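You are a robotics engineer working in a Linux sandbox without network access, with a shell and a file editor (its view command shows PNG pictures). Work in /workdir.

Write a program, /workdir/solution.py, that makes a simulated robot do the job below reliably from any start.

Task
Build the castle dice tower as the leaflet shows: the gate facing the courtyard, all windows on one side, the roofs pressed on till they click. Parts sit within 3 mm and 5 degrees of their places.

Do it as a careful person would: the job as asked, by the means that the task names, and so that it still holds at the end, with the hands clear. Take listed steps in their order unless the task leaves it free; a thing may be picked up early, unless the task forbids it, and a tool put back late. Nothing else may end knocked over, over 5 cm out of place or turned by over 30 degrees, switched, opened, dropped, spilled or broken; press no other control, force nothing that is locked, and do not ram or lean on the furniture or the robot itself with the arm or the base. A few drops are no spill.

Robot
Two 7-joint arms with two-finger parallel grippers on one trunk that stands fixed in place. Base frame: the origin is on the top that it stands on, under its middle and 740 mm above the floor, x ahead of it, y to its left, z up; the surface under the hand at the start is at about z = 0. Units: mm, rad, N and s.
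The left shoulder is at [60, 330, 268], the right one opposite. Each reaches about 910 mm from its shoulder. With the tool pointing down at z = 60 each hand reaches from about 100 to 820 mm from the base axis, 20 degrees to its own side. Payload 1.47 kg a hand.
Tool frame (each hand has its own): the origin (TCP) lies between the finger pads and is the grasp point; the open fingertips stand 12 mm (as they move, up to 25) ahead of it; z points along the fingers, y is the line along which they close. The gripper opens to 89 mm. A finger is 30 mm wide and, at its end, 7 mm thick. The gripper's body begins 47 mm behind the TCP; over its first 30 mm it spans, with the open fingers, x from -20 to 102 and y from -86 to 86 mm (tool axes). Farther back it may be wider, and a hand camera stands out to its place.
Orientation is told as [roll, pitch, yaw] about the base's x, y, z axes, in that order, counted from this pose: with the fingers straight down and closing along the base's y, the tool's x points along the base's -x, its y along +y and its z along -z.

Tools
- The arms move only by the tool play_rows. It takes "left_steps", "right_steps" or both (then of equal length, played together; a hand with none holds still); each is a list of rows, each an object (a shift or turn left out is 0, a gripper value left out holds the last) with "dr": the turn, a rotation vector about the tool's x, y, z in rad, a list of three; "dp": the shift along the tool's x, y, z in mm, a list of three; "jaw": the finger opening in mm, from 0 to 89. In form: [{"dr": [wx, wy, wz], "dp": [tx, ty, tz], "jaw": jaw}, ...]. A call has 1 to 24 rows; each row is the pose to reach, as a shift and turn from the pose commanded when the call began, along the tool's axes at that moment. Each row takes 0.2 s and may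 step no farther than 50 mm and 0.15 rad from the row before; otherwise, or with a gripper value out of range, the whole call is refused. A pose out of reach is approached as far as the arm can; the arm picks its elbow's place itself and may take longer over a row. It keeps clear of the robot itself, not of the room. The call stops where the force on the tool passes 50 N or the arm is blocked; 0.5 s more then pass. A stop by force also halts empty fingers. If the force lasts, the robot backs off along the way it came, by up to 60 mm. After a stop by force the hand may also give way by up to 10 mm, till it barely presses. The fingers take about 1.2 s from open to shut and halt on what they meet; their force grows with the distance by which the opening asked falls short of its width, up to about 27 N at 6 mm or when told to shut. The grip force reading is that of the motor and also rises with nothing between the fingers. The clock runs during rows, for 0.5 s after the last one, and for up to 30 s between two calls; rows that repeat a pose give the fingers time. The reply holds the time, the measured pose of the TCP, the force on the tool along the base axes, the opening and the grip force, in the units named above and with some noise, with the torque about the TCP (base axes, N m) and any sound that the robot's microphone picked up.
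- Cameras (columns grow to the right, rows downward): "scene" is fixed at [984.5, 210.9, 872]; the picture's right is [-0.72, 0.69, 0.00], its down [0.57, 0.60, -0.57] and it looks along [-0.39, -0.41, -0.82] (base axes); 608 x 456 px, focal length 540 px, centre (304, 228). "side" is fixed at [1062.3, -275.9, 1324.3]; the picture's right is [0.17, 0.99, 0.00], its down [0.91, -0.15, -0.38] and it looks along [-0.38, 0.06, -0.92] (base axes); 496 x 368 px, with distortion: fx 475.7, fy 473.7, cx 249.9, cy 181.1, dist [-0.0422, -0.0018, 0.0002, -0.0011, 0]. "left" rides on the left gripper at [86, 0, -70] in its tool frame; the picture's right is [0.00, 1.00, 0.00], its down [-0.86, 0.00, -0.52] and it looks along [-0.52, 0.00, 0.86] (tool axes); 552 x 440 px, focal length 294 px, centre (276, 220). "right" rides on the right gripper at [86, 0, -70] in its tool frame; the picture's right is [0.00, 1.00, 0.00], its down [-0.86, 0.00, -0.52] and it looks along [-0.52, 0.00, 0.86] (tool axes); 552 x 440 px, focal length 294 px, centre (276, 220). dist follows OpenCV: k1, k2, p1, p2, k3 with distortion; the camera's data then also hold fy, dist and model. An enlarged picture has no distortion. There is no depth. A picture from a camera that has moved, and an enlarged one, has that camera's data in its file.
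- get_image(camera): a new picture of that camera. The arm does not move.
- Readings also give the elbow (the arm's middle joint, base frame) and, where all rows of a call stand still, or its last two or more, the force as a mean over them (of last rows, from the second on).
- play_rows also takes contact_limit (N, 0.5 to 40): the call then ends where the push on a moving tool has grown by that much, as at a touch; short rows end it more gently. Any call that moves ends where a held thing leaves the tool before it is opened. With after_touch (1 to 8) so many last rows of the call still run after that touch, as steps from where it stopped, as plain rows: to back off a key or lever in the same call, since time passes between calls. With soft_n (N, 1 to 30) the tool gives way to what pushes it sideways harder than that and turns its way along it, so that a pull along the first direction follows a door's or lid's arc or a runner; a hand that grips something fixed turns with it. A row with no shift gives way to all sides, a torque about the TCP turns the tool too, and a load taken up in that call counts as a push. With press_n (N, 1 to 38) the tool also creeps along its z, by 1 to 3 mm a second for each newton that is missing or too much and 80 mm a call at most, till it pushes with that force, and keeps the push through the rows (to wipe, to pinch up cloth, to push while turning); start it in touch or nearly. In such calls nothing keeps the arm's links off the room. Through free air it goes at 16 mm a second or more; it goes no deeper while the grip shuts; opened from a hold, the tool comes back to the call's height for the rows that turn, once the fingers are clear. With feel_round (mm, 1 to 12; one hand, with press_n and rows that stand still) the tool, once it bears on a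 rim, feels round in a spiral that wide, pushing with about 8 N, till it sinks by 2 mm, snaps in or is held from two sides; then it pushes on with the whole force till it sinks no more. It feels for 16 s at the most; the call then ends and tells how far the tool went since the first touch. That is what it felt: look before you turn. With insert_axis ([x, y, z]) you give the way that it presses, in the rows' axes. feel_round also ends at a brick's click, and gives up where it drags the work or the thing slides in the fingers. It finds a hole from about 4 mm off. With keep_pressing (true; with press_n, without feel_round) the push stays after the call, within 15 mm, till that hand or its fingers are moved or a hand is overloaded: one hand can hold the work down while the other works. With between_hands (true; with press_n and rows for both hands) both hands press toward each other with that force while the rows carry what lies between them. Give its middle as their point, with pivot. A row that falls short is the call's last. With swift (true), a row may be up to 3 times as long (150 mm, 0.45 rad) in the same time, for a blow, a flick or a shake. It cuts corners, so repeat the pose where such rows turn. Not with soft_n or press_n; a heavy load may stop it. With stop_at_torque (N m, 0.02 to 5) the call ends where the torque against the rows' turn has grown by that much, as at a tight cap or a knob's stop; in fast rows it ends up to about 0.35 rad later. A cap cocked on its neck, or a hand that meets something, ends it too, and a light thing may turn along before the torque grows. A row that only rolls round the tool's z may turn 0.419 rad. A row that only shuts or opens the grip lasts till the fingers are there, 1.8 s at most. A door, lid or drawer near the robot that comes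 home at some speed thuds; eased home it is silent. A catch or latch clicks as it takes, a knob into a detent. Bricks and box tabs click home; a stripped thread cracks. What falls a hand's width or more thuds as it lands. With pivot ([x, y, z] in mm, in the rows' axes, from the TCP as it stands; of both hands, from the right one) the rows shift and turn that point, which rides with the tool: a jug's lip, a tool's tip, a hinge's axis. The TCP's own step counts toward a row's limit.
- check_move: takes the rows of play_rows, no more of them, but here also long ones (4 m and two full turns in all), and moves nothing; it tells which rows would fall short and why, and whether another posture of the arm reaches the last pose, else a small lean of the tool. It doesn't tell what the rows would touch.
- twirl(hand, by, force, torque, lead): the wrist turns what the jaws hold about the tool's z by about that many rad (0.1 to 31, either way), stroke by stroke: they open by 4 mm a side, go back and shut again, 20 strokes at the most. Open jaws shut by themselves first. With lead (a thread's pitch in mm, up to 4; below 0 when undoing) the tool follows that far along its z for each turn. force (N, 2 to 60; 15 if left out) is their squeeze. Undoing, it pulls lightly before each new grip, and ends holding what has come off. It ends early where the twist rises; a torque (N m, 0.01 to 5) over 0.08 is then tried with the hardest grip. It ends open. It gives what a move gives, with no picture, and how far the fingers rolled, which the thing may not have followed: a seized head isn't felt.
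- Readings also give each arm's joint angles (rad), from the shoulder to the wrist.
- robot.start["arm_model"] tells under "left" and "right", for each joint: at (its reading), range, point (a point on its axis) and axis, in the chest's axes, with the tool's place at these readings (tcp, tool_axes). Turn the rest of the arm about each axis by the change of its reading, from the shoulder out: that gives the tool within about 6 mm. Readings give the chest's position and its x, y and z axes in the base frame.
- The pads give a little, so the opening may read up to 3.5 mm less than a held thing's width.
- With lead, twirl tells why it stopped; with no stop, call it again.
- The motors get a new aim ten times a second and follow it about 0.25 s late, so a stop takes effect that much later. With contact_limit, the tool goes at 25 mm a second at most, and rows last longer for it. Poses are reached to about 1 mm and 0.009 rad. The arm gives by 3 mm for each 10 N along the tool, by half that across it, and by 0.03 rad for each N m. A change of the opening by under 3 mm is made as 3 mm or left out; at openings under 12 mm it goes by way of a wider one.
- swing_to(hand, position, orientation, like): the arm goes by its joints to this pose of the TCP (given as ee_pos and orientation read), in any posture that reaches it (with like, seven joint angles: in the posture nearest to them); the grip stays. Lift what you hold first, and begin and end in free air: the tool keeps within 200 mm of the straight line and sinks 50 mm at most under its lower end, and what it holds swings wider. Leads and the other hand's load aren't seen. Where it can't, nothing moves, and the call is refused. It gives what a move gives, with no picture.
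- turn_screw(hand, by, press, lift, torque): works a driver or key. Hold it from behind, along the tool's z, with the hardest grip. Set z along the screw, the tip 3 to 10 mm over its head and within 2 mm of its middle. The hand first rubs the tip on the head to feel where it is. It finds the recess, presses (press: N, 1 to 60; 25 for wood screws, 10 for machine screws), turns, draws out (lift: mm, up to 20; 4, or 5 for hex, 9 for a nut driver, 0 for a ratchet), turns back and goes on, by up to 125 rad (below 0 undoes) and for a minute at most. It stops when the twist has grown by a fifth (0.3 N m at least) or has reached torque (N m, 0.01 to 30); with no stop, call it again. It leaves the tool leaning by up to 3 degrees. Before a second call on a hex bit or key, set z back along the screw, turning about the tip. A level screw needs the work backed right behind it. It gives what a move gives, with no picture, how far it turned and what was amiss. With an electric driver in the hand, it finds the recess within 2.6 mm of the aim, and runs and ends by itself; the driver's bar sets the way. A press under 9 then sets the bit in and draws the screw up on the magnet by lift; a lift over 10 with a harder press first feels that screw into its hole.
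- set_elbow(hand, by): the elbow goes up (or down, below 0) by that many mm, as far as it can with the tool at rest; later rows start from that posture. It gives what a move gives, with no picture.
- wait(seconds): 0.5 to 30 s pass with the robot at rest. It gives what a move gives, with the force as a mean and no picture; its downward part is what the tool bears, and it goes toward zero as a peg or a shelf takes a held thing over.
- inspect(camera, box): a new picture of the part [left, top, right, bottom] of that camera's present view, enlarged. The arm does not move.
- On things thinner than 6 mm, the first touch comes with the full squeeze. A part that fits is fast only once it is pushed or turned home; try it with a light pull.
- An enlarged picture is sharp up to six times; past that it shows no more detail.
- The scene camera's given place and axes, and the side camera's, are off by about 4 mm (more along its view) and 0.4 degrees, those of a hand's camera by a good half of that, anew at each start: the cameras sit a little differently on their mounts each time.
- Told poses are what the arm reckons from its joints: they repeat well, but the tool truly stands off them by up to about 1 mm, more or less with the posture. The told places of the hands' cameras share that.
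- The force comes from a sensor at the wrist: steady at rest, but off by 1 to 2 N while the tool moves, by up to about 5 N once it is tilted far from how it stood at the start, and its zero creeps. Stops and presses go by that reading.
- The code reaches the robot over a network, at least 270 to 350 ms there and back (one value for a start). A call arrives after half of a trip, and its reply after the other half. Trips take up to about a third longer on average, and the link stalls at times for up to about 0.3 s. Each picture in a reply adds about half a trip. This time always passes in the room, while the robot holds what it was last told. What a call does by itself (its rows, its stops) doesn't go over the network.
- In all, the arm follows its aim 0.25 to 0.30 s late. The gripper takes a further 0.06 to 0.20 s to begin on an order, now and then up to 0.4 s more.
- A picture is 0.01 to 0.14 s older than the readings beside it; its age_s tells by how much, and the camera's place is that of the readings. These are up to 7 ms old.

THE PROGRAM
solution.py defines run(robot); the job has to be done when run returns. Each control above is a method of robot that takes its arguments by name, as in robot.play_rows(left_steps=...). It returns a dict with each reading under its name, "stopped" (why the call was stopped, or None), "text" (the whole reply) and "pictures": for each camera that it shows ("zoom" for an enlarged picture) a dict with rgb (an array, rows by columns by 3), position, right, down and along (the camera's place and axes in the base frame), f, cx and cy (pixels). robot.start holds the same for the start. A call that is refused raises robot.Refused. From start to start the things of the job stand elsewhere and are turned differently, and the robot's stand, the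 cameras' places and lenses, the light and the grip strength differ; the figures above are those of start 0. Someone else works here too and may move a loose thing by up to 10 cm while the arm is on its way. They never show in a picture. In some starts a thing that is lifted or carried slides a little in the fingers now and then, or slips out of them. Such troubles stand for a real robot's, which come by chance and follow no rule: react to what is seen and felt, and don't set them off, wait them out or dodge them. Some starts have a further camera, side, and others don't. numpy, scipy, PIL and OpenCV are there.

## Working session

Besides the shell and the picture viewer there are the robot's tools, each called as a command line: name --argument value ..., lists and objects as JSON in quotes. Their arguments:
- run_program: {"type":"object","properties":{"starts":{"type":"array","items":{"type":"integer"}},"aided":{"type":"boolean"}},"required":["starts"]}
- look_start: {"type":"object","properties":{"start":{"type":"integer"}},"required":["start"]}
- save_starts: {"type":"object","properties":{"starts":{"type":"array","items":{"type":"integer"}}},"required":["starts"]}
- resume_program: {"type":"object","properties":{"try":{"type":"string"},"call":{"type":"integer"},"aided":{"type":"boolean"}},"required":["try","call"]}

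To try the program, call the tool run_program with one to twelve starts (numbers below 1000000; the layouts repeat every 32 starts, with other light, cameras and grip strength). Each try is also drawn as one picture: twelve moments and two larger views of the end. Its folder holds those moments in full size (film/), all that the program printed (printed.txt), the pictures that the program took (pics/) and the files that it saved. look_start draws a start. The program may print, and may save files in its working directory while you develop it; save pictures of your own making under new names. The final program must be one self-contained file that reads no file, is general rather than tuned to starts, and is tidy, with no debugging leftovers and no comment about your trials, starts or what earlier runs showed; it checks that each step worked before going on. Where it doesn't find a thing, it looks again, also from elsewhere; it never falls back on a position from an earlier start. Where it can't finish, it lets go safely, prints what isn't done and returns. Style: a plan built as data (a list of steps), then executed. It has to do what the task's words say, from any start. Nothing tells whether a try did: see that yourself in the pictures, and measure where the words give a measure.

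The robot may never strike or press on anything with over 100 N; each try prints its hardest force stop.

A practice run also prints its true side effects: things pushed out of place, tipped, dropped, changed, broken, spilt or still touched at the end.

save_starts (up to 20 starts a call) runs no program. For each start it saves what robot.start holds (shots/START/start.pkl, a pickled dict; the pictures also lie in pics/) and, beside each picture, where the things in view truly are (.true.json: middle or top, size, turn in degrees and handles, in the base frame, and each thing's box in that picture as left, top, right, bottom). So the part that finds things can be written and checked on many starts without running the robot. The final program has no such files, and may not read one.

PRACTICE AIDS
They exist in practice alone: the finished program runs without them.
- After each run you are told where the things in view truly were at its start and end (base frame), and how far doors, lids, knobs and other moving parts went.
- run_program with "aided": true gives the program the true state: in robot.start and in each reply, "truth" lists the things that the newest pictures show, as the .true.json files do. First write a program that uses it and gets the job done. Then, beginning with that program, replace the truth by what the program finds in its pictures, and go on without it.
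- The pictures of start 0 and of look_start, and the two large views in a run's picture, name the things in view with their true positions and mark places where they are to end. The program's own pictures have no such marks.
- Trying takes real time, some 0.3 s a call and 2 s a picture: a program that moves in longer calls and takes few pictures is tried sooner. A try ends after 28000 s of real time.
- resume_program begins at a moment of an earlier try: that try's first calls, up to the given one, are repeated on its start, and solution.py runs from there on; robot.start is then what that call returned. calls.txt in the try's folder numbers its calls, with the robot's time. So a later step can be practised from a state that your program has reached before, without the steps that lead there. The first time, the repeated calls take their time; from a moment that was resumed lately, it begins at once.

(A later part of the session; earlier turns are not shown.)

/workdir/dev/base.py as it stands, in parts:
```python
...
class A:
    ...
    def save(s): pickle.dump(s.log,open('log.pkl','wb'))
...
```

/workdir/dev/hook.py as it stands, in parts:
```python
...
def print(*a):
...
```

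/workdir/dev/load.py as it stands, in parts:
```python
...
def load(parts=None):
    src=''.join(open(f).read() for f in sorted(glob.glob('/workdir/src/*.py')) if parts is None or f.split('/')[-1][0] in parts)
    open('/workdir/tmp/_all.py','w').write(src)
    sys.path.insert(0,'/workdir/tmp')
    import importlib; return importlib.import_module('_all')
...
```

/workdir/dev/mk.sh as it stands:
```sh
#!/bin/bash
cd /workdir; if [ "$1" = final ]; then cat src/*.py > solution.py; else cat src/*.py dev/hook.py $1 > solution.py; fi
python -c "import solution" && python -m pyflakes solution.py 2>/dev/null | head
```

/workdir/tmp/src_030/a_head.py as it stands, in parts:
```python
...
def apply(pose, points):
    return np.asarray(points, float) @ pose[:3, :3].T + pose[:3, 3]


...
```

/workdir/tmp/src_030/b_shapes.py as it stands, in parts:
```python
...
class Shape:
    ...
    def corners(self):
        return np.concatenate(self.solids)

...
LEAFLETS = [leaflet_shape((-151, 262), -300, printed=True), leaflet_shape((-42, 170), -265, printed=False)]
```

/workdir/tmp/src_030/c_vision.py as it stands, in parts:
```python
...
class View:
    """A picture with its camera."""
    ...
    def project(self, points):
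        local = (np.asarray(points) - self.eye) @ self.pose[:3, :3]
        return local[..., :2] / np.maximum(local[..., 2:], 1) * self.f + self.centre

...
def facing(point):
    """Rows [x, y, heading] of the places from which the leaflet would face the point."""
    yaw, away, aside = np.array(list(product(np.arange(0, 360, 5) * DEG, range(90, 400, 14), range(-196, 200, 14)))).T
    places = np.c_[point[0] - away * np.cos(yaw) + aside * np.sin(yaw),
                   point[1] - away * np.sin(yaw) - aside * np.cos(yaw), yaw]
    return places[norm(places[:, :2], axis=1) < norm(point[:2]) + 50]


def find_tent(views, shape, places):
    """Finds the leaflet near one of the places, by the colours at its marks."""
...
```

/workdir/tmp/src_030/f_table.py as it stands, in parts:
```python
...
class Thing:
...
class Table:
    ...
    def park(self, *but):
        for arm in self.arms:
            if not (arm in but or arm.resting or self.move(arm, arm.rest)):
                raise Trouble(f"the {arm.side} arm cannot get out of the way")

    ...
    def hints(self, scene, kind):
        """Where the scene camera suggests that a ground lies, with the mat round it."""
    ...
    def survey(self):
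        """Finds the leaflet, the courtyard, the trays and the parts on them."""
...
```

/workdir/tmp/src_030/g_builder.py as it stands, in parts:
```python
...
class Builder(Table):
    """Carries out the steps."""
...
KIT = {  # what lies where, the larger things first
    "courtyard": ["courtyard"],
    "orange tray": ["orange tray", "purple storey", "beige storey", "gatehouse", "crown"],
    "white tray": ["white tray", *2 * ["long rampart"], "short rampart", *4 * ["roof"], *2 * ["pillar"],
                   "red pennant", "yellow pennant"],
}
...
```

```bash
cd /workdir; cat src/c_vision.py; awk 'length>120 {print FILENAME":"FNR": "length}' src/*.py | wc -l
```

```text
# ------------------------------------------------------------------ pictures

VIVID = ("red", "yellow", "blue")  # colours that show in any light


def ramp(value, zero, one):
    return np.clip((value - zero) / (one - zero), 0, 1)


def tints(rgb):
    """Warmth, greenness and brightness of each pixel, on a log scale."""
    r, g, b = np.log(cv2.GaussianBlur(rgb.astype(np.float32), (0, 0), 0.7) + 6).transpose(2, 0, 1)
    return np.dstack([(r - b) / 2, g - (r + b) / 2, g])


def mat_tint(rgb):
    """The tint of the green table mat, which serves as the white balance."""
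    pixels = tints(rgb)[::3, ::3].reshape(-1, 3)
    tint = np.array([0.0, 0.15, 4.7])
    for width in (0.09, 0.06, 0.05, 0.05):
        near = (np.abs(pixels - tint) < (3 * width, width, 0.8)).all(1)
        if near.sum() > 200:
            tint = np.median(pixels[near], axis=0)
    return tint


def camera_pose(picture):
    return axes_pose(picture["position"], [picture[k] for k in ("right", "down", "along")])


def unhidden(points, eye, others):
    """Which of the points the eye sees past the other things, given as pairs of shape and pose."""
    seen = np.ones(len(points), bool)
    for shape, pose in others:
        rays, middle = points - eye, apply(pose, shape.middle) - eye
        near = seen & (norm(np.cross(rays, middle), axis=1) < shape.radius * norm(rays, axis=1))
        if near.any():
            seen[near] = ~shape.hides(apply(inv(pose), points[near]), apply(inv(pose), eye))
    return seen


def kept(method):
    """Has a view keep the maps that the method makes."""
    @wraps(method)
    def keeping(view, argument):
        if (method, argument) not in view.maps:
            view.maps[method, argument] = method(view, argument)
        return view.maps[method, argument]
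    return keeping


class View:
    """A picture with its camera."""

    def __init__(self, picture, pose=None, mat=None):
        self.pose = camera_pose(picture) if pose is None else pose
        self.f = picture["f"]
        self.centre = np.array([picture["cx"], picture["cy"]]) - 0.5
        self.rgb = np.ascontiguousarray(picture["rgb"])
        self.size = np.array(self.rgb.shape[1::-1])
        self.mat = mat_tint(self.rgb) if mat is None else mat
        self.maps = {}

    @property
    def eye(self):
        return self.pose[:3, 3]

    def depth(self, points):
        return (np.asarray(points) - self.eye) @ self.pose[:3, 2]

    def project(self, points):
        local = (np.asarray(points) - self.eye) @ self.pose[:3, :3]
        return local[..., :2] / np.maximum(local[..., 2:], 1) * self.f + self.centre

    def on_level(self, pixels, z):
        """Where the pixels' rays meet the level z."""
        flat = (np.asarray(pixels, float) - self.centre) / self.f
        rays = np.concatenate([flat, np.ones(flat.shape[:-1] + (1,))], -1) @ self.pose[:3, :3].T
        return self.eye + rays * ((z - self.eye[2]) / np.minimum(rays[..., 2], -1e-3))[..., None]

    def scale(self, point):
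        """Pixels per mm at the point."""
        return self.f / max(self.depth(point), 20.0)

    def inside(self, pixels, border=0):
        return ((pixels >= border) & (pixels < self.size - 1 - border)).all(-1)

    def box_round(self, points):
        """The part of the picture that holds the points, a sixth of the whole at least."""
        pixels = np.clip(self.project(points), 0, self.size)
        low, high = pixels.min(0), pixels.max(0)
        half = self.size / 2 * np.clip(((high - low) / self.size).max(), 1 / 6, 1)
        middle = np.clip((low + high) / 2, half, self.size - half)
        return [int(v) for v in np.round(np.r_[middle - half, middle + half])]

    @cached_property
    def tone(self):
        return cv2.GaussianBlur(np.sqrt(self.rgb.astype(np.float32) + 8), (0, 0), 0.8)

    @cached_property
    def tint(self):
        return tints(self.rgb) - (self.mat - (0, 0.15, 0)).astype(np.float32)

    @kept
    def colour(self, name):
        """How well each pixel goes with the named colour, from 0 to 1."""
        warm, green, bright = self.tint.transpose(2, 0, 1)
        strength, hue = np.hypot(warm, green), np.arctan2(green, warm) / DEG

        def hued(middle, half, least):
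            off = np.abs((hue - middle + 180) % 360 - 180)
            return ramp(off, half + 6, half - 6) * ramp(strength, 0.75 * least, 1.25 * least)

        neutral = ramp(np.abs(green), 0.11, 0.06) * ramp(np.abs(warm), 0.24, 0.16)
        return {
            "blue": lambda: hued(-172, 26, 0.25),
            "purple": lambda: hued(-100, 32, 0.3),
            "red": lambda: hued(-41, 18, 0.25),
            "yellow": lambda: hued(37, 16, 0.33),
            "orange": lambda: hued(14, 24, 0.65),
            "tan": lambda: hued(20, 20, 0.11) * ramp(strength, 0.6, 0.45),
            "felt": lambda: hued(97, 26, 0.33),
            "mat": lambda: ramp(np.abs(green - 0.16), 0.1, 0.06) * ramp(np.abs(warm), 0.24, 0.16),
            "white": lambda: neutral * ramp(bright, -0.1, 0.2),
            "paper": lambda: neutral * ramp(bright, -0.35, -0.05),
            "dark": lambda: ramp(bright, -0.15, -0.45),
            "stone": lambda: ramp(np.abs(green + 0.07), 0.17, 0.12) * ramp(np.abs(warm - 0.17), 0.38, 0.28),
        }[name]().astype(np.float32)

    @kept
    def halo(self, name):
        """How much an edge counts at each pixel: little, if it is away from a vivid colour that is asked for."""
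        if name not in VIVID:
            return np.ones(self.size[::-1], np.float32)
        return np.maximum(cv2.dilate(self.colour(name), np.ones((5, 5))), 0.05)

    @kept
    def edge_map(self, width):
        """For each pixel and eight directions across: how clearly an edge runs within that many pixels."""
        tone = cv2.GaussianBlur(self.tone, (0, 0), 0.25 * width) * np.float32(np.hypot(1, 0.2 * width) / 8)
        dx, dy = cv2.Sobel(tone, -1, 1, 0), cv2.Sobel(tone, -1, 0, 1)
        slopes = np.dstack([norm(dx * np.cos(a) + dy * np.sin(a), axis=2) for a in np.arange(8) * np.pi / 8])
        slopes = np.maximum(slopes - np.roll(slopes, 4, axis=2), 0)
        return cv2.dilate((slopes / (slopes + 0.25)).astype(np.float32), np.ones((width, width)))

    def lookup(self, table, pixels, *layer):
        """The table's values at the pixels; 0 outside the picture."""
        column, row = np.moveaxis(np.clip(pixels + 0.5, 0, self.size - 1).astype(int), -1, 0)
        return table[(row, column, *layer)] * self.inside(pixels)

    def tinge(self, name, points):
        """For each point: 1 where it has the named colour, -1 where not, 0 outside the picture."""
        pixels = self.project(points)
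        return 2 * self.lookup(self.colour(name), pixels) - self.inside(pixels)

    def edge_points(self, shape, pose, others=(), spacing=5.0):
        """The thing's edge points that show here, with their pixels and normals in the picture."""
        spacing /= self.scale(apply(pose, shape.middle))
        points, directions = shape.samples(apply(inv(pose), self.eye), spacing)
        points, directions = apply(pose, points), directions @ pose[:3, :3].T
        pixels = self.project(points)
        keep = self.inside(pixels, 4)
        keep[keep] = unhidden(points[keep], self.eye, others)
        along = self.project(points + 0.1 * directions) - pixels
        keep &= norm(along, axis=1) > 0.02 * self.scale(apply(pose, shape.middle))
        normals = along[keep, ::-1] * (1, -1) / norm(along[keep], axis=1, keepdims=True)
        return points[keep], pixels[keep], normals

    def steepness(self, pixels, normals, reach, colour):
        """Offsets along the normals, half a pixel apart, and the picture's slope at each."""
        offsets = np.arange(-reach - 1, reach + 1.1, 0.5)
        tones = 0
        for aside in (-2.0, 0.0, 2.0):
            spots = (pixels + aside * normals[:, ::-1] * (1, -1))[:, None] + offsets[:, None] * normals[:, None]
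            tones = tones + cv2.remap(self.tone, spots.astype(np.float32), None, cv2.INTER_CUBIC,
                                      borderMode=cv2.BORDER_REPLICATE) / 3
        halo = self.lookup(self.halo(colour), pixels[:, None] + offsets[1:-1, None] * normals[:, None])
        return offsets[1:-1], halo * norm(tones[:, 2:] - tones[:, :-2], axis=2)

    def nearest_edges(self, pixels, normals, reach, colour):
        """How far along each normal an edge lies, and how clear it is."""
        offsets, slope = self.steepness(pixels, normals, reach, colour)
        peaks = (slope[:, 1:-1] >= slope[:, 2:]) & (slope[:, 1:-1] > slope[:, :-2])
        appeal = peaks * np.sqrt(slope[:, 1:-1]) * np.exp(-0.5 * (offsets[1:-1] / (0.6 * reach)) ** 2)
        best, rows = appeal.argmax(1) + 1, np.arange(len(pixels))
        a, b, c = (slope[rows, best + k] for k in (-1, 0, 1))
        fine = np.clip(0.25 * (a - c) / np.minimum(a - 2 * b + c, -1e-6), -0.5, 0.5)
        return offsets[best] + fine, ramp(b, 0.1, 0.45) * peaks.any(1)

    def sensitivity(self, points, normals, about):
        """Pixels along the normals for each mm and rad of a motion in the frame `about`."""
        local = (points - self.eye) @ self.pose[:3, :3]
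        pull = np.c_[normals, -(normals * local[:, :2]).sum(1) / local[:, 2]] * self.f / local[:, 2:]
        pull = pull @ self.pose[:3, :3].T @ about[:3, :3]
        return np.c_[pull, np.cross(apply(inv(about), points), pull)]


@dataclass
class Fit:
    pose: np.ndarray
    quality: float  # the share of the model's edges that the picture bears out


def fair_shares(normals):
    """Weights that give the edges of each direction about the same say."""
    weights = 1 / np.maximum(((normals @ normals.T) ** 8).mean(1), 0.1)
    return weights / weights.sum()


def level_frame(shape, pose):
    """A frame with z up at the thing's middle."""
    return frame(apply(pose, shape.middle), heading(pose))


def best_start(view, shape, pose, ranges, others=(), about=None):
    """Tries a grid of motions (half ranges for the six axes) and gives the pose that best meets edges."""
    about = level_frame(shape, pose) if about is None else about
    points, pixels, normals = view.edge_points(shape, pose, others, spacing=8.0)
    if len(points) < 8:
        return pose
    gain = view.sensitivity(points, normals, about)
    ranges = np.array(ranges, float)
    travel = ranges * np.sqrt((gain ** 2).mean(0))
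    step = max(1.5, (np.prod(2 * travel[ranges > 0] + 1) / 9000) ** (1 / np.count_nonzero(ranges)))
    grid = np.array(list(product(*[np.linspace(-r, r, 2 * int(np.ceil(t / step)) + 1)
                                   for r, t in zip(ranges, travel)])))
    moves = grid @ gain.T
    reach = int(np.abs(moves).max()) + 2
    offsets, slope = view.steepness(pixels, normals, reach, shape.colour)
    slope = cv2.dilate(slope / (slope + 0.4), np.ones((1, 2 * int(step) - 1)))
    columns = np.round((moves - offsets[0]) * 2).astype(int)
    scores = slope[np.arange(len(points)), columns] @ fair_shares(normals)
    scores -= 0.02 * norm(grid / np.maximum(ranges, 1e-9), axis=1)
    return about @ from_vector(grid[scores.argmax()]) @ inv(about) @ pose


def fit(view, shape, pose, freedom, others=(), about=None, start=None, reaches=(5, 3, 2, 2)):
    """Moves the model onto the picture's edges; `freedom` is how far it may stray on each of six axes."""
    about = level_frame(shape, pose) if about is None else about
    stiffness = np.diag(1 / np.square(freedom))
    motion = np.zeros(6) if start is None else to_vector(inv(about) @ start @ inv(pose) @ about)
    quality = 0.0
    for reach in reaches:
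        now = about @ from_vector(motion)
        points, pixels, normals = view.edge_points(shape, now @ inv(about) @ pose, others)
        if len(points) < 10:
            return Fit(pose, 0.0)
        offsets, clear = view.nearest_edges(pixels, normals, reach, shape.colour)
        gain, step = view.sensitivity(points, normals, now), np.zeros(6)
        for width in np.geomspace(reach, 0.25 * reach, 5):
            weights = clear / (1 + ((offsets - gain @ step) / width) ** 2)
            step = np.linalg.solve((gain.T * weights) @ gain + stiffness,
                                   gain.T @ (weights * offsets) - stiffness @ motion)
        motion = to_vector(from_vector(motion) @ from_vector(step))
        quality = float(fair_shares(normals) @ (clear * ramp(np.abs(offsets - gain @ step), 1.3, 0.6)))
    return Fit(about @ from_vector(motion) @ inv(about) @ pose, quality)


def coat(view, shape, pose):
    """How well each pixel of the thing's picture goes with its colour."""
    mask = np.zeros(view.size[::-1], np.uint8)
    for solid in shape.painted:
        corners = np.clip(view.project(apply(pose, solid)), -1e4, 1e4)
        cv2.fillConvexPoly(mask, cv2.convexHull(np.round(8 * corners).astype(np.int32)), 1, shift=3)
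    return np.r_[view.colour(shape.colour)[mask > 0], 0]


def weighed(view, shape, result):
    """The fit, marked down where the thing lacks its colour or is cut off by the picture's border."""
    shown = view.inside(view.project(apply(result.pose, shape.corners)), -0.05 * view.size).mean()
    support = ramp(coat(view, shape, result.pose).mean(), 0, 0.35) * ramp(shown, 0, 0.8)
    return Fit(result.pose, result.quality * np.sqrt(support))


def lock_on(view, shape, pose, play, others):
    """Fits a thing that lies within `play` mm of the pose."""
    turn = min(0.3, 1.5 * play / shape.radius) * (bool(shape.turns) or lean(pose) > 0.1)
    freedom = (5, 5, 0.3 if shape.sway else 1, 0.004 + shape.sway, 0.004 + shape.sway, 0.1)

    def settled(pose, parts):
        model = shape.looks(pose)
        for part in parts:
            pose = best_start(view, model, pose, np.array([play, play, 0, shape.sway, shape.sway, turn]) * part, others)
        return weighed(view, shape, fit(view, model, pose, freedom, others, reaches=(3, 2, 2)))

    result = settled(pose, (1.0, 0.4, 0.15)[:2 + bool(shape.sway)])
    if not shape.period or result.quality < 0.4:
        return result
    rivals = [settled(result.pose @ frame((k * shape.period, 0, 0)), (0.2,)) for k in (-2, -1, 1, 2)]
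    area = len(coat(view, shape, result.pose))
    return max(result, *rivals, key=lambda rival: rival.quality + (2 * coat(view, shape, rival.pose) - 1).sum() / area)


def lock_on_askew(view, shape, pose, others):
    """Fits a thing that lies about there, but propped up on something."""
    about, ground, results = level_frame(shape, pose), apply(pose, shape.corners)[:, 2].min(), []
    tilts = [(0, 0)] + [tilt for size in (0.22, 0.5) for tilt in Shape.circle(0, 0, 0, size, 8)[:, :2]]
    model, freedom = shape.looks(pose), (5, 5, 5, 0.2, 0.2, 0.2)
    for pitch, roll in tilts:
        start = shape.stood(about @ frame(pitch=pitch, roll=roll) @ inv(about) @ pose, ground)
        middle = apply(start, shape.middle)
        start = shifted(start, view.on_level(view.project(about[:3, 3]), middle[2]) - middle)
        start = best_start(view, model, start, (5, 5, 0, 0, 0, 0.15), others)
        results.append(fit(view, model, start, freedom, others, reaches=(9, 6, 4, 3, 2)))
    best = max(results, key=lambda result: result.quality)
    return weighed(view, shape, fit(view, model, best.pose, freedom, others))


def plumbed(view, shape, pose, about):
    """A held pennant, swung about the grip till its outline ends where its colour does."""
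    foot, above = view.project(apply(pose, [(0, 0, 0), (0, 0, 20)]))
    along, steps = (foot - above) / norm(foot - above), np.linspace(-10, 10, 201) * view.scale(pose[:3, 3])
    end = steps[np.cumsum(view.lookup(view.colour(shape.colour), foot + steps[:, None] * along) - 0.5).argmax()]
    swings = np.linspace(-0.18, 0.18, 145)
    poses = [about @ frame(pitch=swing) @ inv(about) @ pose for swing in swings]
    ends = np.array([((view.project(apply(swung, shape.corners)) - foot) @ along).max() for swung in poses])
    return poses[np.argmin(np.abs(ends - end) + 20 * np.abs(swings))] if steps[5] < end < steps[-5] else pose


def search(view, shape, rest, ground, others, count):
    """Finds things of this shape that lie as `rest` does, at any place and heading; best first.

    `ground` gives the level that things stand on at a point.
    """
    rest = shape.stood(shifted(rest, -apply(rest, shape.middle)), 0)
    height = apply(rest, shape.middle)[2]
    step = np.clip(shape.radius / 14, 2, 8)
    turns = shape.turns if abs(rest[2, 2]) > 0.99 else 1
    spread = norm(apply(rest, shape.corners)[:, :2], axis=1).max()
    yaws = np.linspace(0, 2 * np.pi / max(turns, 1), int(np.pi * spread / step / turns) + 1 if turns else 1, False)
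    poses = [frame(yaw=yaw) @ rest for yaw in yaws]
    scale = view.scale(view.on_level(view.size / 2, height))
    density = cv2.blur(view.colour(shape.colour), (int(1.2 * shape.radius * scale) + 1,) * 2)
    edges = view.edge_map(int(step * scale) | 1)
    corners = view.on_level(list(product(*zip((0, 0), view.size))), height)[:, :2]
    low, high = np.maximum(corners.min(0), (0, -900)), np.minimum(corners.max(0), 900)
    offsets = step * np.array(list(product(np.arange(-9.5, 10), np.arange(-9.5, 10), (0,))))
    hits = []
    for x, y in product(*[np.arange(a + 10 * step, b + 10 * step, 20 * step) for a, b in zip(low, high)]):
        tile = np.array([x, y, ground(np.array([x, y, 0]))])
        middles = tile + offsets + height * UP
        presence = ramp(view.lookup(density, view.project(middles)), 0.03, 0.15)
        keep = presence > 0
        keep[keep] = unhidden(middles[keep], view.eye, others)
        if not keep.any():
            continue
        for pose in poses:
            pose = shifted(pose, tile)
            points, directions = (rows @ pose[:3, :3].T for rows in shape.sketch(apply(inv(pose), view.eye)))
            points += pose[:3, 3]
            along = view.project(points + 0.1 * directions) - view.project(points)
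            bins = np.round(np.arctan2(along[:, 0], -along[:, 1]) * 8 / np.pi).astype(int) % 8
            scores = view.lookup(edges, view.project(points + offsets[keep, None]), bins).mean(1) * presence[keep]
            hits.append((scores.max(), shifted(pose, offsets[keep][scores.argmax()])))
    picked = []
    for score, pose in sorted(hits, key=lambda hit: -hit[0]):
        if len(picked) == count or score < 0.25:
            break
        if all(apart(pose, other) > 3 * step or angle_between(pose, other) > 7 * step / spread for other in picked):
            picked.append(pose)
    found = []
    for pose in picked:
        middle = apply(pose, shape.middle)
        pose = shifted(pose, view.on_level(view.project(middle), ground(middle) + height) - middle)
        found.append(lock_on(view, shape, pose, 1.5 * step, others))
    return sorted(found, key=lambda result: -result.quality)


def storey_turn(view, shape, pose, others, expected):
    """Tells a storey's four sides apart by its ramp and window; in doubt, it keeps to the pose expected."""
    top, scores = shape.corners[:, 2].max(), []
    mouth = np.array(list(product(np.linspace(-22, 22, 12), np.linspace(-22, 22, 12), (top,))))
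    poses = [pose @ frame(yaw=k * np.pi / 2) for k in range(4)]

    def agreement(colour, points, there):
        return np.mean(view.tinge(colour, points) * np.where(there, 1, -1) * unhidden(points, view.eye, others))

    for turned in poses:
        eye = apply(inv(turned), view.eye)
        (x0, z0), (x1, z1) = shape.ramp
        normal, rays = np.array([z0 - z1, 0, x1 - x0]), mouth - eye
        steps = (((x0, 0, z0) - eye) @ normal) / (rays @ normal)
        x, y, _ = (eye + rays * steps[:, None]).T
        score = agreement("felt", apply(turned, mouth), (steps > 1) & (x > x0) & (x < x1) & (np.abs(y) < 25))
        for side in poses:
            if apply(inv(side), view.eye)[1] < -50:
                score += 0.3 * agreement("yellow", apply(side, shape.window), side is turned)
        scores.append(score + 0.1 * (expected is not None and angle_between(turned, expected) < 0.3))
    return poses[np.argmax(scores)]


def facing(point):
    """Rows [x, y, heading] of the places from which the leaflet would face the point."""
    yaw, away, aside = np.array(list(product(np.arange(0, 360, 5) * DEG, range(90, 400, 14), range(-196, 200, 14)))).T
    places = np.c_[point[0] - away * np.cos(yaw) + aside * np.sin(yaw),
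                   point[1] - away * np.sin(yaw) - aside * np.cos(yaw), yaw]
    return places[norm(places[:, :2], axis=1) < norm(point[:2]) + 50]


def find_tent(views, shape, places):
    """Finds the leaflet near one of the places, by the colours at its marks."""
    def score(places):
        x, y, yaw = places.T[..., None]
        cos, sin, total = np.cos(yaw), np.sin(yaw), 0
        for view, (colour, weight, points) in product(views, shape.marks):
            u, v, z = points.T
            placed = np.stack([x + cos * u - sin * v, y + sin * u + cos * v, z + 0 * x], -1)
            front = cos * (view.eye[0] - x) + sin * (view.eye[1] - y) > -0.25 * view.eye[2]
            total = total + weight * (view.tinge(colour, placed) * front).mean(1)
        return total

    for step in (14.0, 7.0, 3.0):
        best = places[np.argsort(-score(places))[:20]]
        places = best[:, None] + np.array(list(product((-2, -1, 0, 1, 2), repeat=3))) * (step, step, step / 200)
        places = places.reshape(-1, 3)
    scores = score(places)
    x, y, yaw = places[scores.argmax()]
    return Fit(frame((x, y, 0), yaw), scores.max())


def calibrate(picture, opening, mount):
    """The true pose of a hand's camera in the tool's frame, from the finger pads that it sees."""
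    view, pads = View(picture, mount), pads_shape(opening)
    start = best_start(view, pads, np.eye(4), (6, 6, 10, 0, 0, 0.015), about=mount)
    result = fit(view, pads, np.eye(4), (2, 2, 2.5, 0.004, 0.004, 0.004), about=mount, start=start)
    return Fit(inv(result.pose) @ mount, result.quality)
18
```

```bash
cd /workdir; awk 'length>120 {print FILENAME":"FNR": "$0}' src/*.py; ls shots/0 shots/0/pics; python - <<'E'
import json,glob
f=glob.glob('/workdir/shots/0/**/*scene*.true.json',recursive=True)[0]
d=json.load(open(f))
print(type(d)); 
for t in (d if isinstance(d,list) else d.get('things',d))[:30]: print(json.dumps(t)[:260])
E
```

```text
src/b_shapes.py:57:         """A place to take it by its edges when it lies flat; from a cost of 2 on, it leaves no room for a second hand."""
src/d_arm.py:105:             step = np.linalg.solve(gain @ gain.transpose(0, 2, 1) + 25 * np.eye(len(free)), gain @ error[..., None])[..., 0]
src/d_arm.py:119:         self.chain = Chain(robot.start["arm_model"][side], axes_pose(readings["chest position"], readings["chest axes"]))
src/e_planner.py:11:     (1.5, [frame(yaw=yaw * DEG, pitch=0.5 * side) @ frame((-16 * side, 0, 0)) for side, yaw in product((-1, 1), (90, 270))]),
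src/e_planner.py:56:         strain = ramp(np.abs(joints[:, 6]), 2.0, 3.0) + ramp(joints[:, 3], 1.2, 0.7) + ramp(np.abs(joints[:, 5]), 0.6, 0.2)
src/e_planner.py:85:         for angle, flip, depth, offset, slack in product(np.arange(-120, 121, 7.5), (0, np.pi), depths, offsets, (6, 3)):
src/e_planner.py:99:     found = [Grip(nip @ frame(yaw=flip) @ DOWN @ frame((0, 0, -fingertip(width))), width, slack, cost + (slack < 5), 3.0)
src/e_planner.py:117:         batches = [posture_costs(arm, batch, opening, solids) for batch in np.array_split(tools, len(tools) // 4000 + 1)]
src/e_planner.py:134:     some = [grip for grip in some if within_reason(sources @ grip.hold).any() and within_reason(goals @ grip.hold).any()]
src/e_planner.py:167:     return [(giver, taker) for giver, taker in (arms, arms[::-1]) if best_transfer([taker], shape, meeting, goals, solids)]
src/f_table.py:117:             busy = [other.bulk(other.joints, other.opening) for other in self.arms if not (other is arm or other.resting)]
src/f_table.py:155:         found = [result for rest in shape.rests for result in search(view, shape, rest, ground, others, 5 + 3 * len(missing))]
src/f_table.py:258:             for kind in dict.fromkeys(thing.kind for thing in self.things if thing in things + known and not thing.known):
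src/f_table.py:321:         """Poses in which a part can be set down, lying in one of these ways: on a tray, a fallen part also on the mat."""
src/f_table.py:326:         spots = self.free_spots(thing, np.concatenate([apply(tray.pose, grid) for tray in trays]), self.solids(thing, *trays))
src/f_table.py:334:         places = np.reshape([shape.stood(shifted(pose, spot), spot[2]) for spot, pose in product(spots, poses)], (-1, 4, 4))
src/g_builder.py:210:             touch = all(ahead @ earlier < 0.7 for earlier in thing.pushed) and best_touch(self.arms, tips, self.solids(), shift)
src/g_builder.py:422:         view = arm.look(np.concatenate([apply(part.pose, part.shape.corners) for part in [self.courtyard] + self.built()]))
shots/0:
pics
start.pkl

shots/0/pics:
000_left.json
000_left.png
000_left.true.json
000_right.json
000_right.png
000_right.true.json
000_scene.json
000_scene.png
000_scene.true.json
000_side.json
000_side.png
000_side.true.json
<class 'dict'>
{"name": "castle courtyard", "centre": [556.0, -203.0, 7.0], "size": [204.0, 104.0, 14.0], "yaw": 81.0, "tilt": 0, "foot_top_z": [0.0, 14.0], "box": [264, 187, 367, 286]}
{"name": "grey gatehouse", "centre": [491.0, -430.0, 34.0], "size": [56.0, 56.0, 60.0], "yaw": 92.0, "tilt": 0, "foot_top_z": [4.0, 64.0], "box": [242, 122, 280, 167]}
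{"name": "beige storey", "centre": [614.0, -546.0, 28.0], "size": [56.0, 56.0, 48.0], "yaw": 92.0, "tilt": 0, "foot_top_z": [4.0, 52.0], "box": [162, 126, 202, 167]}
{"name": "purple storey", "centre": [611.0, -426.0, 28.0], "size": [56.0, 56.0, 48.0], "yaw": 92.0, "tilt": 0, "foot_top_z": [4.0, 52.0], "box": [198, 156, 239, 198]}
{"name": "battlement crown", "centre": [494.0, -550.0, 24.0], "size": [60.0, 60.0, 40.0], "yaw": 92.0, "tilt": 0, "foot_top_z": [4.0, 44.0], "box": [207, 103, 244, 138]}
{"name": "long rampart", "centre": [650.0, 50.0, 21.0], "size": [96.0, 5.0, 34.0], "yaw": 90.0, "tilt": 0, "foot_top_z": [4.0, 38.0], "box": [357, 327, 404, 375]}
{"name": "long rampart", "centre": [595.0, 50.0, 21.0], "size": [96.0, 5.0, 34.0], "yaw": 90.0, "tilt": 0, "foot_top_z": [4.0, 38.0], "box": [378, 307, 426, 353]}
{"name": "short rampart", "centre": [650.0, 170.0, 21.0], "size": [5.0, 46.0, 34.0], "yaw": 180.0, "tilt": 0, "foot_top_z": [4.0, 38.0], "box": [423, 389, 451, 418]}
{"name": "corner pillar", "centre": [465.0, 0.0, 26.0], "size": [20.0, 20.0, 44.0], "yaw": 90.0, "tilt": 0, "foot_top_z": [4.0, 48.0], "box": [418, 253, 437, 277]}
{"name": "red pennant", "centre": [465.0, 125.0, 30.0], "size": [24.0, 5.0, 52.0], "yaw": 90.0, "tilt": 2, "foot_top_z": [3.0, 56.0], "box": [475, 298, 494, 312]}
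{"name": "corner pillar", "centre": [465.0, 55.0, 26.0], "size": [20.0, 20.0, 44.0], "yaw": 90.0, "tilt": 0, "foot_top_z": [4.0, 48.0], "box": [441, 271, 462, 296]}
{"name": "yellow pennant", "centre": [465.0, 190.0, 30.0], "size": [24.0, 5.0, 52.0], "yaw": 90.0, "tilt": 2, "foot_top_z": [3.0, 56.0], "box": [507, 323, 527, 338]}
{"name": "blue turret roof", "centre": [533.0, 5.0, 17.0], "size": [21.0, 21.0, 26.0], "yaw": 90.0, "tilt": 0, "foot_top_z": [4.0, 30.0], "box": [397, 288, 409, 301]}
{"name": "blue turret roof", "centre": [511.0, 48.0, 11.0], "size": [21.0, 21.0, 26.0], "yaw": -99.0, "tilt": 117, "foot_top_z": [-6.0, 28.0], "box": [423, 296, 439, 308]}
{"name": "blue turret roof", "centre": [542.0, 94.0, 11.0], "size": [21.0, 21.0, 26.0], "yaw": -59.0, "tilt": 117, "foot_top_z": [-6.0, 28.0], "box": [433, 322, 449, 335]}
{"name": "blue turret roof", "centre": [533.0, 170.0, 17.0], "size": [21.0, 21.0, 26.0], "yaw": 90.0, "tilt": 0, "foot_top_z": [4.0, 30.0], "box": [471, 351, 485, 364]}
```

```bash
cd /workdir; ls tmp/*.png | head -80; ls dev
```

```text
tmp/a.png
tmp/b.png
tmp/m0.png
tmp/m1.png
tmp/m2.png
tmp/m3.png
base.py
big.py
calib.py
dims.py
drop.py
geom.py
hook.py
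kin.py
load.py
mk.sh
multi.py
offline.py
ortho.py
pics.py
resume.py
show.py
sub.py
sum.py
views.py
```

```bash
cd /workdir; ls runs | head -30; for r in $(ls -d runs/00[1-3]*); do echo $r $(ls $r/pics | grep -c png); done; cat dev/sub.py
```

```text
002_start1
004_start2
005_start2
006_start0
007_start2
008_start2
009_start0
010_start0
011_start0
012_start1
012_start10
012_start14
012_start25
012_start3
012_start9
013_start0
013_start26
014_start0
014_start26
015_start0
016_start0
017_start33
017_start34
017_start36
017_start39
017_start46
017_start49
017_start57
017_start63
018_start0
runs/002_start1 4
def sub(p,*pairs):
    p='/workdir/src/'+p; s=open(p).read()
    for a,b in zip(pairs[::2],pairs[1::2]):
        assert s.count(a)==1,(p,a,s.count(a)); s=s.replace(a,b)
    open(p,'w').write(s)
```

```bash
cd /workdir; ls -la runs/002_start1/pics; python - <<'E'
from PIL import Image
import glob
for f in sorted(glob.glob('/workdir/runs/002_start1/pics/*.png')): print(f, Image.open(f).size)
E
```

```text
total 1512
drwxr-xr-x 2 agent agent   4096 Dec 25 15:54 .
drwxr-xr-x 3 agent agent   4096 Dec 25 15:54 ..
-rw-r--r-- 1 agent agent    194 Jan  1  1970 000_left.json
-rw-r--r-- 1 agent agent 377131 Jan  1  1970 000_left.png
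-rw-r--r-- 1 agent agent    193 Jan  1  1970 000_right.json
-rw-r--r-- 1 agent agent 356145 Jan  1  1970 000_right.png
-rw-r--r-- 1 agent agent    197 Jan  1  1970 000_scene.json
-rw-r--r-- 1 agent agent 490312 Jan  1  1970 000_scene.png
-rw-r--r-- 1 agent agent    275 Jan  1  1970 000_side.json
-rw-r--r-- 1 agent agent 292639 Jan  1  1970 000_side.png
/workdir/runs/002_start1/pics/000_left.png (552, 440)
/workdir/runs/002_start1/pics/000_right.png (552, 440)
/workdir/runs/002_start1/pics/000_scene.png (608, 456)
/workdir/runs/002_start1/pics/000_side.png (496, 368)
```

```bash
cd /workdir; grep -H "leaflet [01]" runs/0{17,2[0-9],30}_*/dev.txt | awk '{print $1,$3}' | sed 's/runs\///; s/\/dev.txt://' | awk '$2==1' | head; cat > tmp/xl.py <<'E'


def run(robot):
    builder = Builder(robot, [Thing(kind, home) for home, kinds in KIT.items() for kind in kinds])
    builder.survey()
    builder.park()
    shape, pose = builder.leaflet
    pts = apply(pose, shape.corners[:4])
    view = builder.scene
    px = view.project(pts)
    lo, hi = px.min(0) - 5, px.max(0) + 5
    mid = (lo + hi) / 2
    for k, (a, b) in enumerate([(lo, hi), (lo, mid + 15), ((mid[0] - 15, lo[1]), (hi[0], mid[1] + 15)), ((lo[0], mid[1] - 15), (mid[0] + 15, hi[1])), (mid - 15, hi)]):
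        box = [int(v) for v in np.r_[np.maximum(a, 0), np.minimum(b, view.size)]]
        cv2.imwrite(f'leaf{k}.png', robot.inspect(camera='scene', box=box)['pictures']['zoom']['rgb'][..., ::-1])
E
dev/mk.sh tmp/xl.py
```

```text
017_start57 1
023_start57 1
024_start57 1
028_start57 1
029_start25 1
```

run_program --starts '[110,57]'

```text
start 110: the program ran to its end; ended at 94 s after 29 calls; force stops 0; side effects: none; picture: runs/031_start110/film.png
truly, at the start (base frame, mm): castle courtyard middle [444.0, -89.0, 7.0], turned 51.0 degrees; grey gatehouse middle [565.0, -225.0, 34.0], turned 135.0 degrees; beige storey middle [735.0, -224.0, 28.0], turned 135.0 degrees; purple storey middle [650.0, -139.0, 28.0], turned 135.0 degrees; battlement crown middle [651.0, -309.0, 24.0], turned 135.0 degrees; long rampart middle [354.0, 212.0, 21.0], turned 135.0 degrees; long rampart middle [315.0, 173.0, 21.0], turned 135.0 degrees; short rampart middle [269.0, 297.0, 21.0], turned -135.0 degrees; corner pillar middle [258.0, 46.0, 26.0], turned 135.0 degrees; red pennant middle [169.0, 135.0, 30.0], turned 135.0 degrees; corner pillar middle [219.0, 85.0, 26.0], turned 135.0 degrees; yellow pennant middle [123.0, 181.0, 30.0], turned 135.0 degrees; blue turret roof middle [303.0, 98.0, 17.0], turned 135.0 degrees; blue turret roof middle [285.0, 156.0, 11.0], turned -45.0 degrees; blue turret roof middle [221.0, 145.0, 11.0], turned -153.0 degrees; blue turret roof middle [186.0, 214.0, 17.0], turned 135.0 degrees
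truly, at the end (base frame, mm): castle courtyard middle [444.0, -89.0, 7.0], turned 51.0 degrees; grey gatehouse middle [565.0, -225.0, 34.0], turned 135.0 degrees; beige storey middle [735.0, -224.0, 28.0], turned 135.0 degrees; purple storey middle [650.0, -139.0, 28.0], turned 135.0 degrees; battlement crown middle [651.0, -309.0, 24.0], turned 135.0 degrees; long rampart middle [354.0, 212.0, 21.0], turned 135.0 degrees; long rampart middle [315.0, 173.0, 21.0], turned 135.0 degrees; short rampart middle [269.0, 297.0, 21.0], turned -135.0 degrees; corner pillar middle [258.0, 46.0, 26.0], turned 135.0 degrees; red pennant middle [169.0, 135.0, 30.0], turned 135.0 degrees; corner pillar middle [219.0, 85.0, 26.0], turned 135.0 degrees; yellow pennant middle [123.0, 181.0, 30.0], turned 135.0 degrees; blue turret roof middle [303.0, 98.0, 17.0], turned 135.0 degrees; blue turret roof middle [285.0, 156.0, 11.0], turned -45.0 degrees; blue turret roof middle [221.0, 145.0, 11.0], turned -153.0 degrees; blue turret roof middle [186.0, 214.0, 17.0], turned 135.0 degrees

start 57: the program ran to its end; ended at 107 s after 33 calls; force stops 0; side effects: none; picture: runs/031_start57/film.png
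truly, at the start (base frame, mm): castle courtyard middle [472.0, 5.0, 7.0], turned 5.0 degrees; grey gatehouse middle [586.0, -239.0, 34.0], turned 133.0 degrees; beige storey middle [755.0, -244.0, 28.0], turned 133.0 degrees; purple storey middle [672.0, -156.0, 28.0], turned 134.0 degrees; battlement crown middle [668.0, -326.0, 24.0], turned 134.0 degrees; long rampart middle [357.0, 215.0, 21.0], turned 133.0 degrees; long rampart middle [316.0, 178.0, 21.0], turned 133.0 degrees; short rampart middle [276.0, 304.0, 21.0], turned -137.0 degrees; corner pillar middle [254.0, 53.0, 26.0], turned 133.0 degrees; red pennant middle [169.0, 146.0, 30.0], turned 132.0 degrees; corner pillar middle [217.0, 94.0, 26.0], turned 133.0 degrees; yellow pennant middle [125.0, 194.0, 30.0], turned 132.0 degrees; blue turret roof middle [301.0, 103.0, 17.0], turned 133.0 degrees; blue turret roof middle [225.0, 170.0, 11.0], turned 2.0 degrees; blue turret roof middle [265.0, 225.0, 11.0], turned -36.0 degrees; blue turret roof middle [189.0, 224.0, 17.0], turned 133.0 degrees
truly, at the end (base frame, mm): castle courtyard middle [472.0, 5.0, 7.0], turned 5.0 degrees; grey gatehouse middle [586.0, -239.0, 34.0], turned 133.0 degrees; beige storey middle [755.0, -244.0, 28.0], turned 133.0 degrees; purple storey middle [672.0, -156.0, 28.0], turned 134.0 degrees; battlement crown middle [668.0, -326.0, 24.0], turned 134.0 degrees; long rampart middle [357.0, 215.0, 21.0], turned 133.0 degrees; long rampart middle [316.0, 178.0, 21.0], turned 133.0 degrees; short rampart middle [276.0, 304.0, 21.0], turned -137.0 degrees; corner pillar middle [254.0, 53.0, 26.0], turned 133.0 degrees; red pennant middle [169.0, 146.0, 30.0], turned 132.0 degrees; corner pillar middle [217.0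, 94.0, 26.0], turned 133.0 degrees; yellow pennant middle [125.0, 194.0, 30.0], turned 132.0 degrees; blue turret roof middle [301.0, 103.0, 17.0], turned 133.0 degrees; blue turret roof middle [225.0, 170.0, 11.0], turned 2.0 degrees; blue turret roof middle [265.0, 225.0, 11.0], turned -36.0 degrees; blue turret roof middle [189.0, 224.0, 17.0], turned 133.0 degrees
```

```bash
cd /workdir; python - <<'E'
from PIL import Image
ims=[Image.open(f'runs/031_start110/leaf{k}.png') for k in (1,2,3,4)]
print([i.size for i in ims])
W=max(i.size[0] for i in ims);H=max(i.size[1] for i in ims)
o=Image.new('RGB',(2*W,2*H))
for k,i in enumerate(ims): o.paste(i,(k%2*W,k//2*H))
o.save('tmp/a.png')
Image.open('runs/031_start57/leaf0.png').save('tmp/b.png')
E
```

```text
[(608, 456), (608, 456), (608, 456), (608, 456)]
```

View /workdir/tmp/a.png

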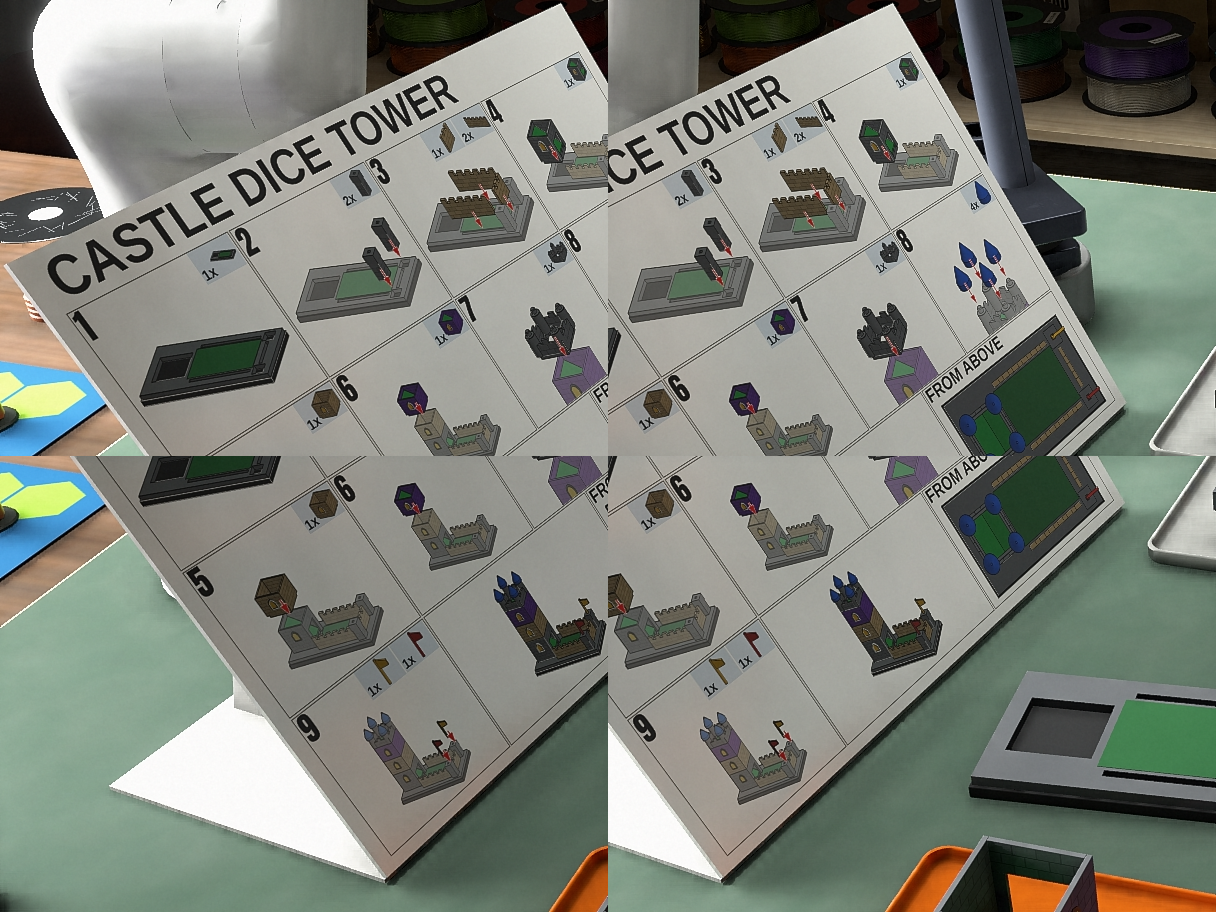

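View /workdir/tmp/b.png

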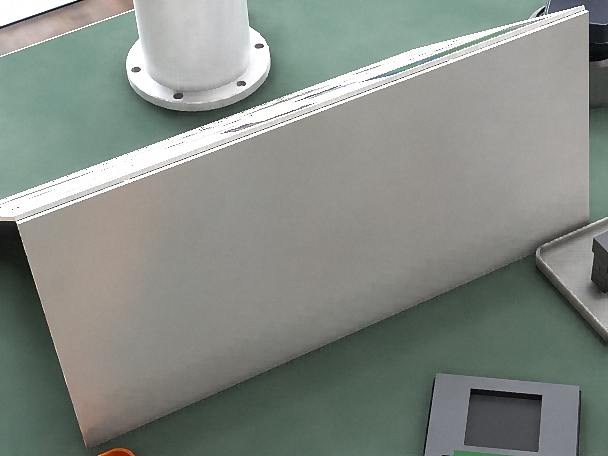

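```bash
cd /workdir; cat > tmp/xl.py <<'E'


def run(robot):
    builder = Builder(robot, [Thing(kind, home) for home, kinds in KIT.items() for kind in kinds])
    builder.park()
    scene = View(robot.get_image(camera="scene")["pictures"]["scene"])
    hint = builder.hints(scene, "courtyard")[0]
    shape = LEAFLETS[0]
    pose = find_tent([scene], shape, facing(hint)).pose
    ridge = np.array([-151, 0, 262.]) / norm([-151, 262])
    quad = apply(pose, [u * np.array([0, 1., 0]) + v * ridge for u, v in ((-215, 190), (215, 190), (215, -5), (-215, -5))])
    px = scene.project(quad)
    box = [int(v) for v in np.r_[np.maximum(px.min(0) - 3, 0), np.minimum(px.max(0) + 3, scene.size)]]
    zoom = View(robot.inspect(camera='scene', box=box)['pictures']['zoom'])
    H = cv2.getPerspectiveTransform(zoom.project(quad).astype('f4'), np.array([(0, 0), (660, 0), (660, 300), (0, 300)], 'f4'))
    cv2.imwrite('leaf.png', cv2.warpPerspective(zoom.rgb[..., ::-1], H, (660, 300), flags=cv2.INTER_CUBIC))
E
dev/mk.sh tmp/xl.py
```

```text
(no output)
```

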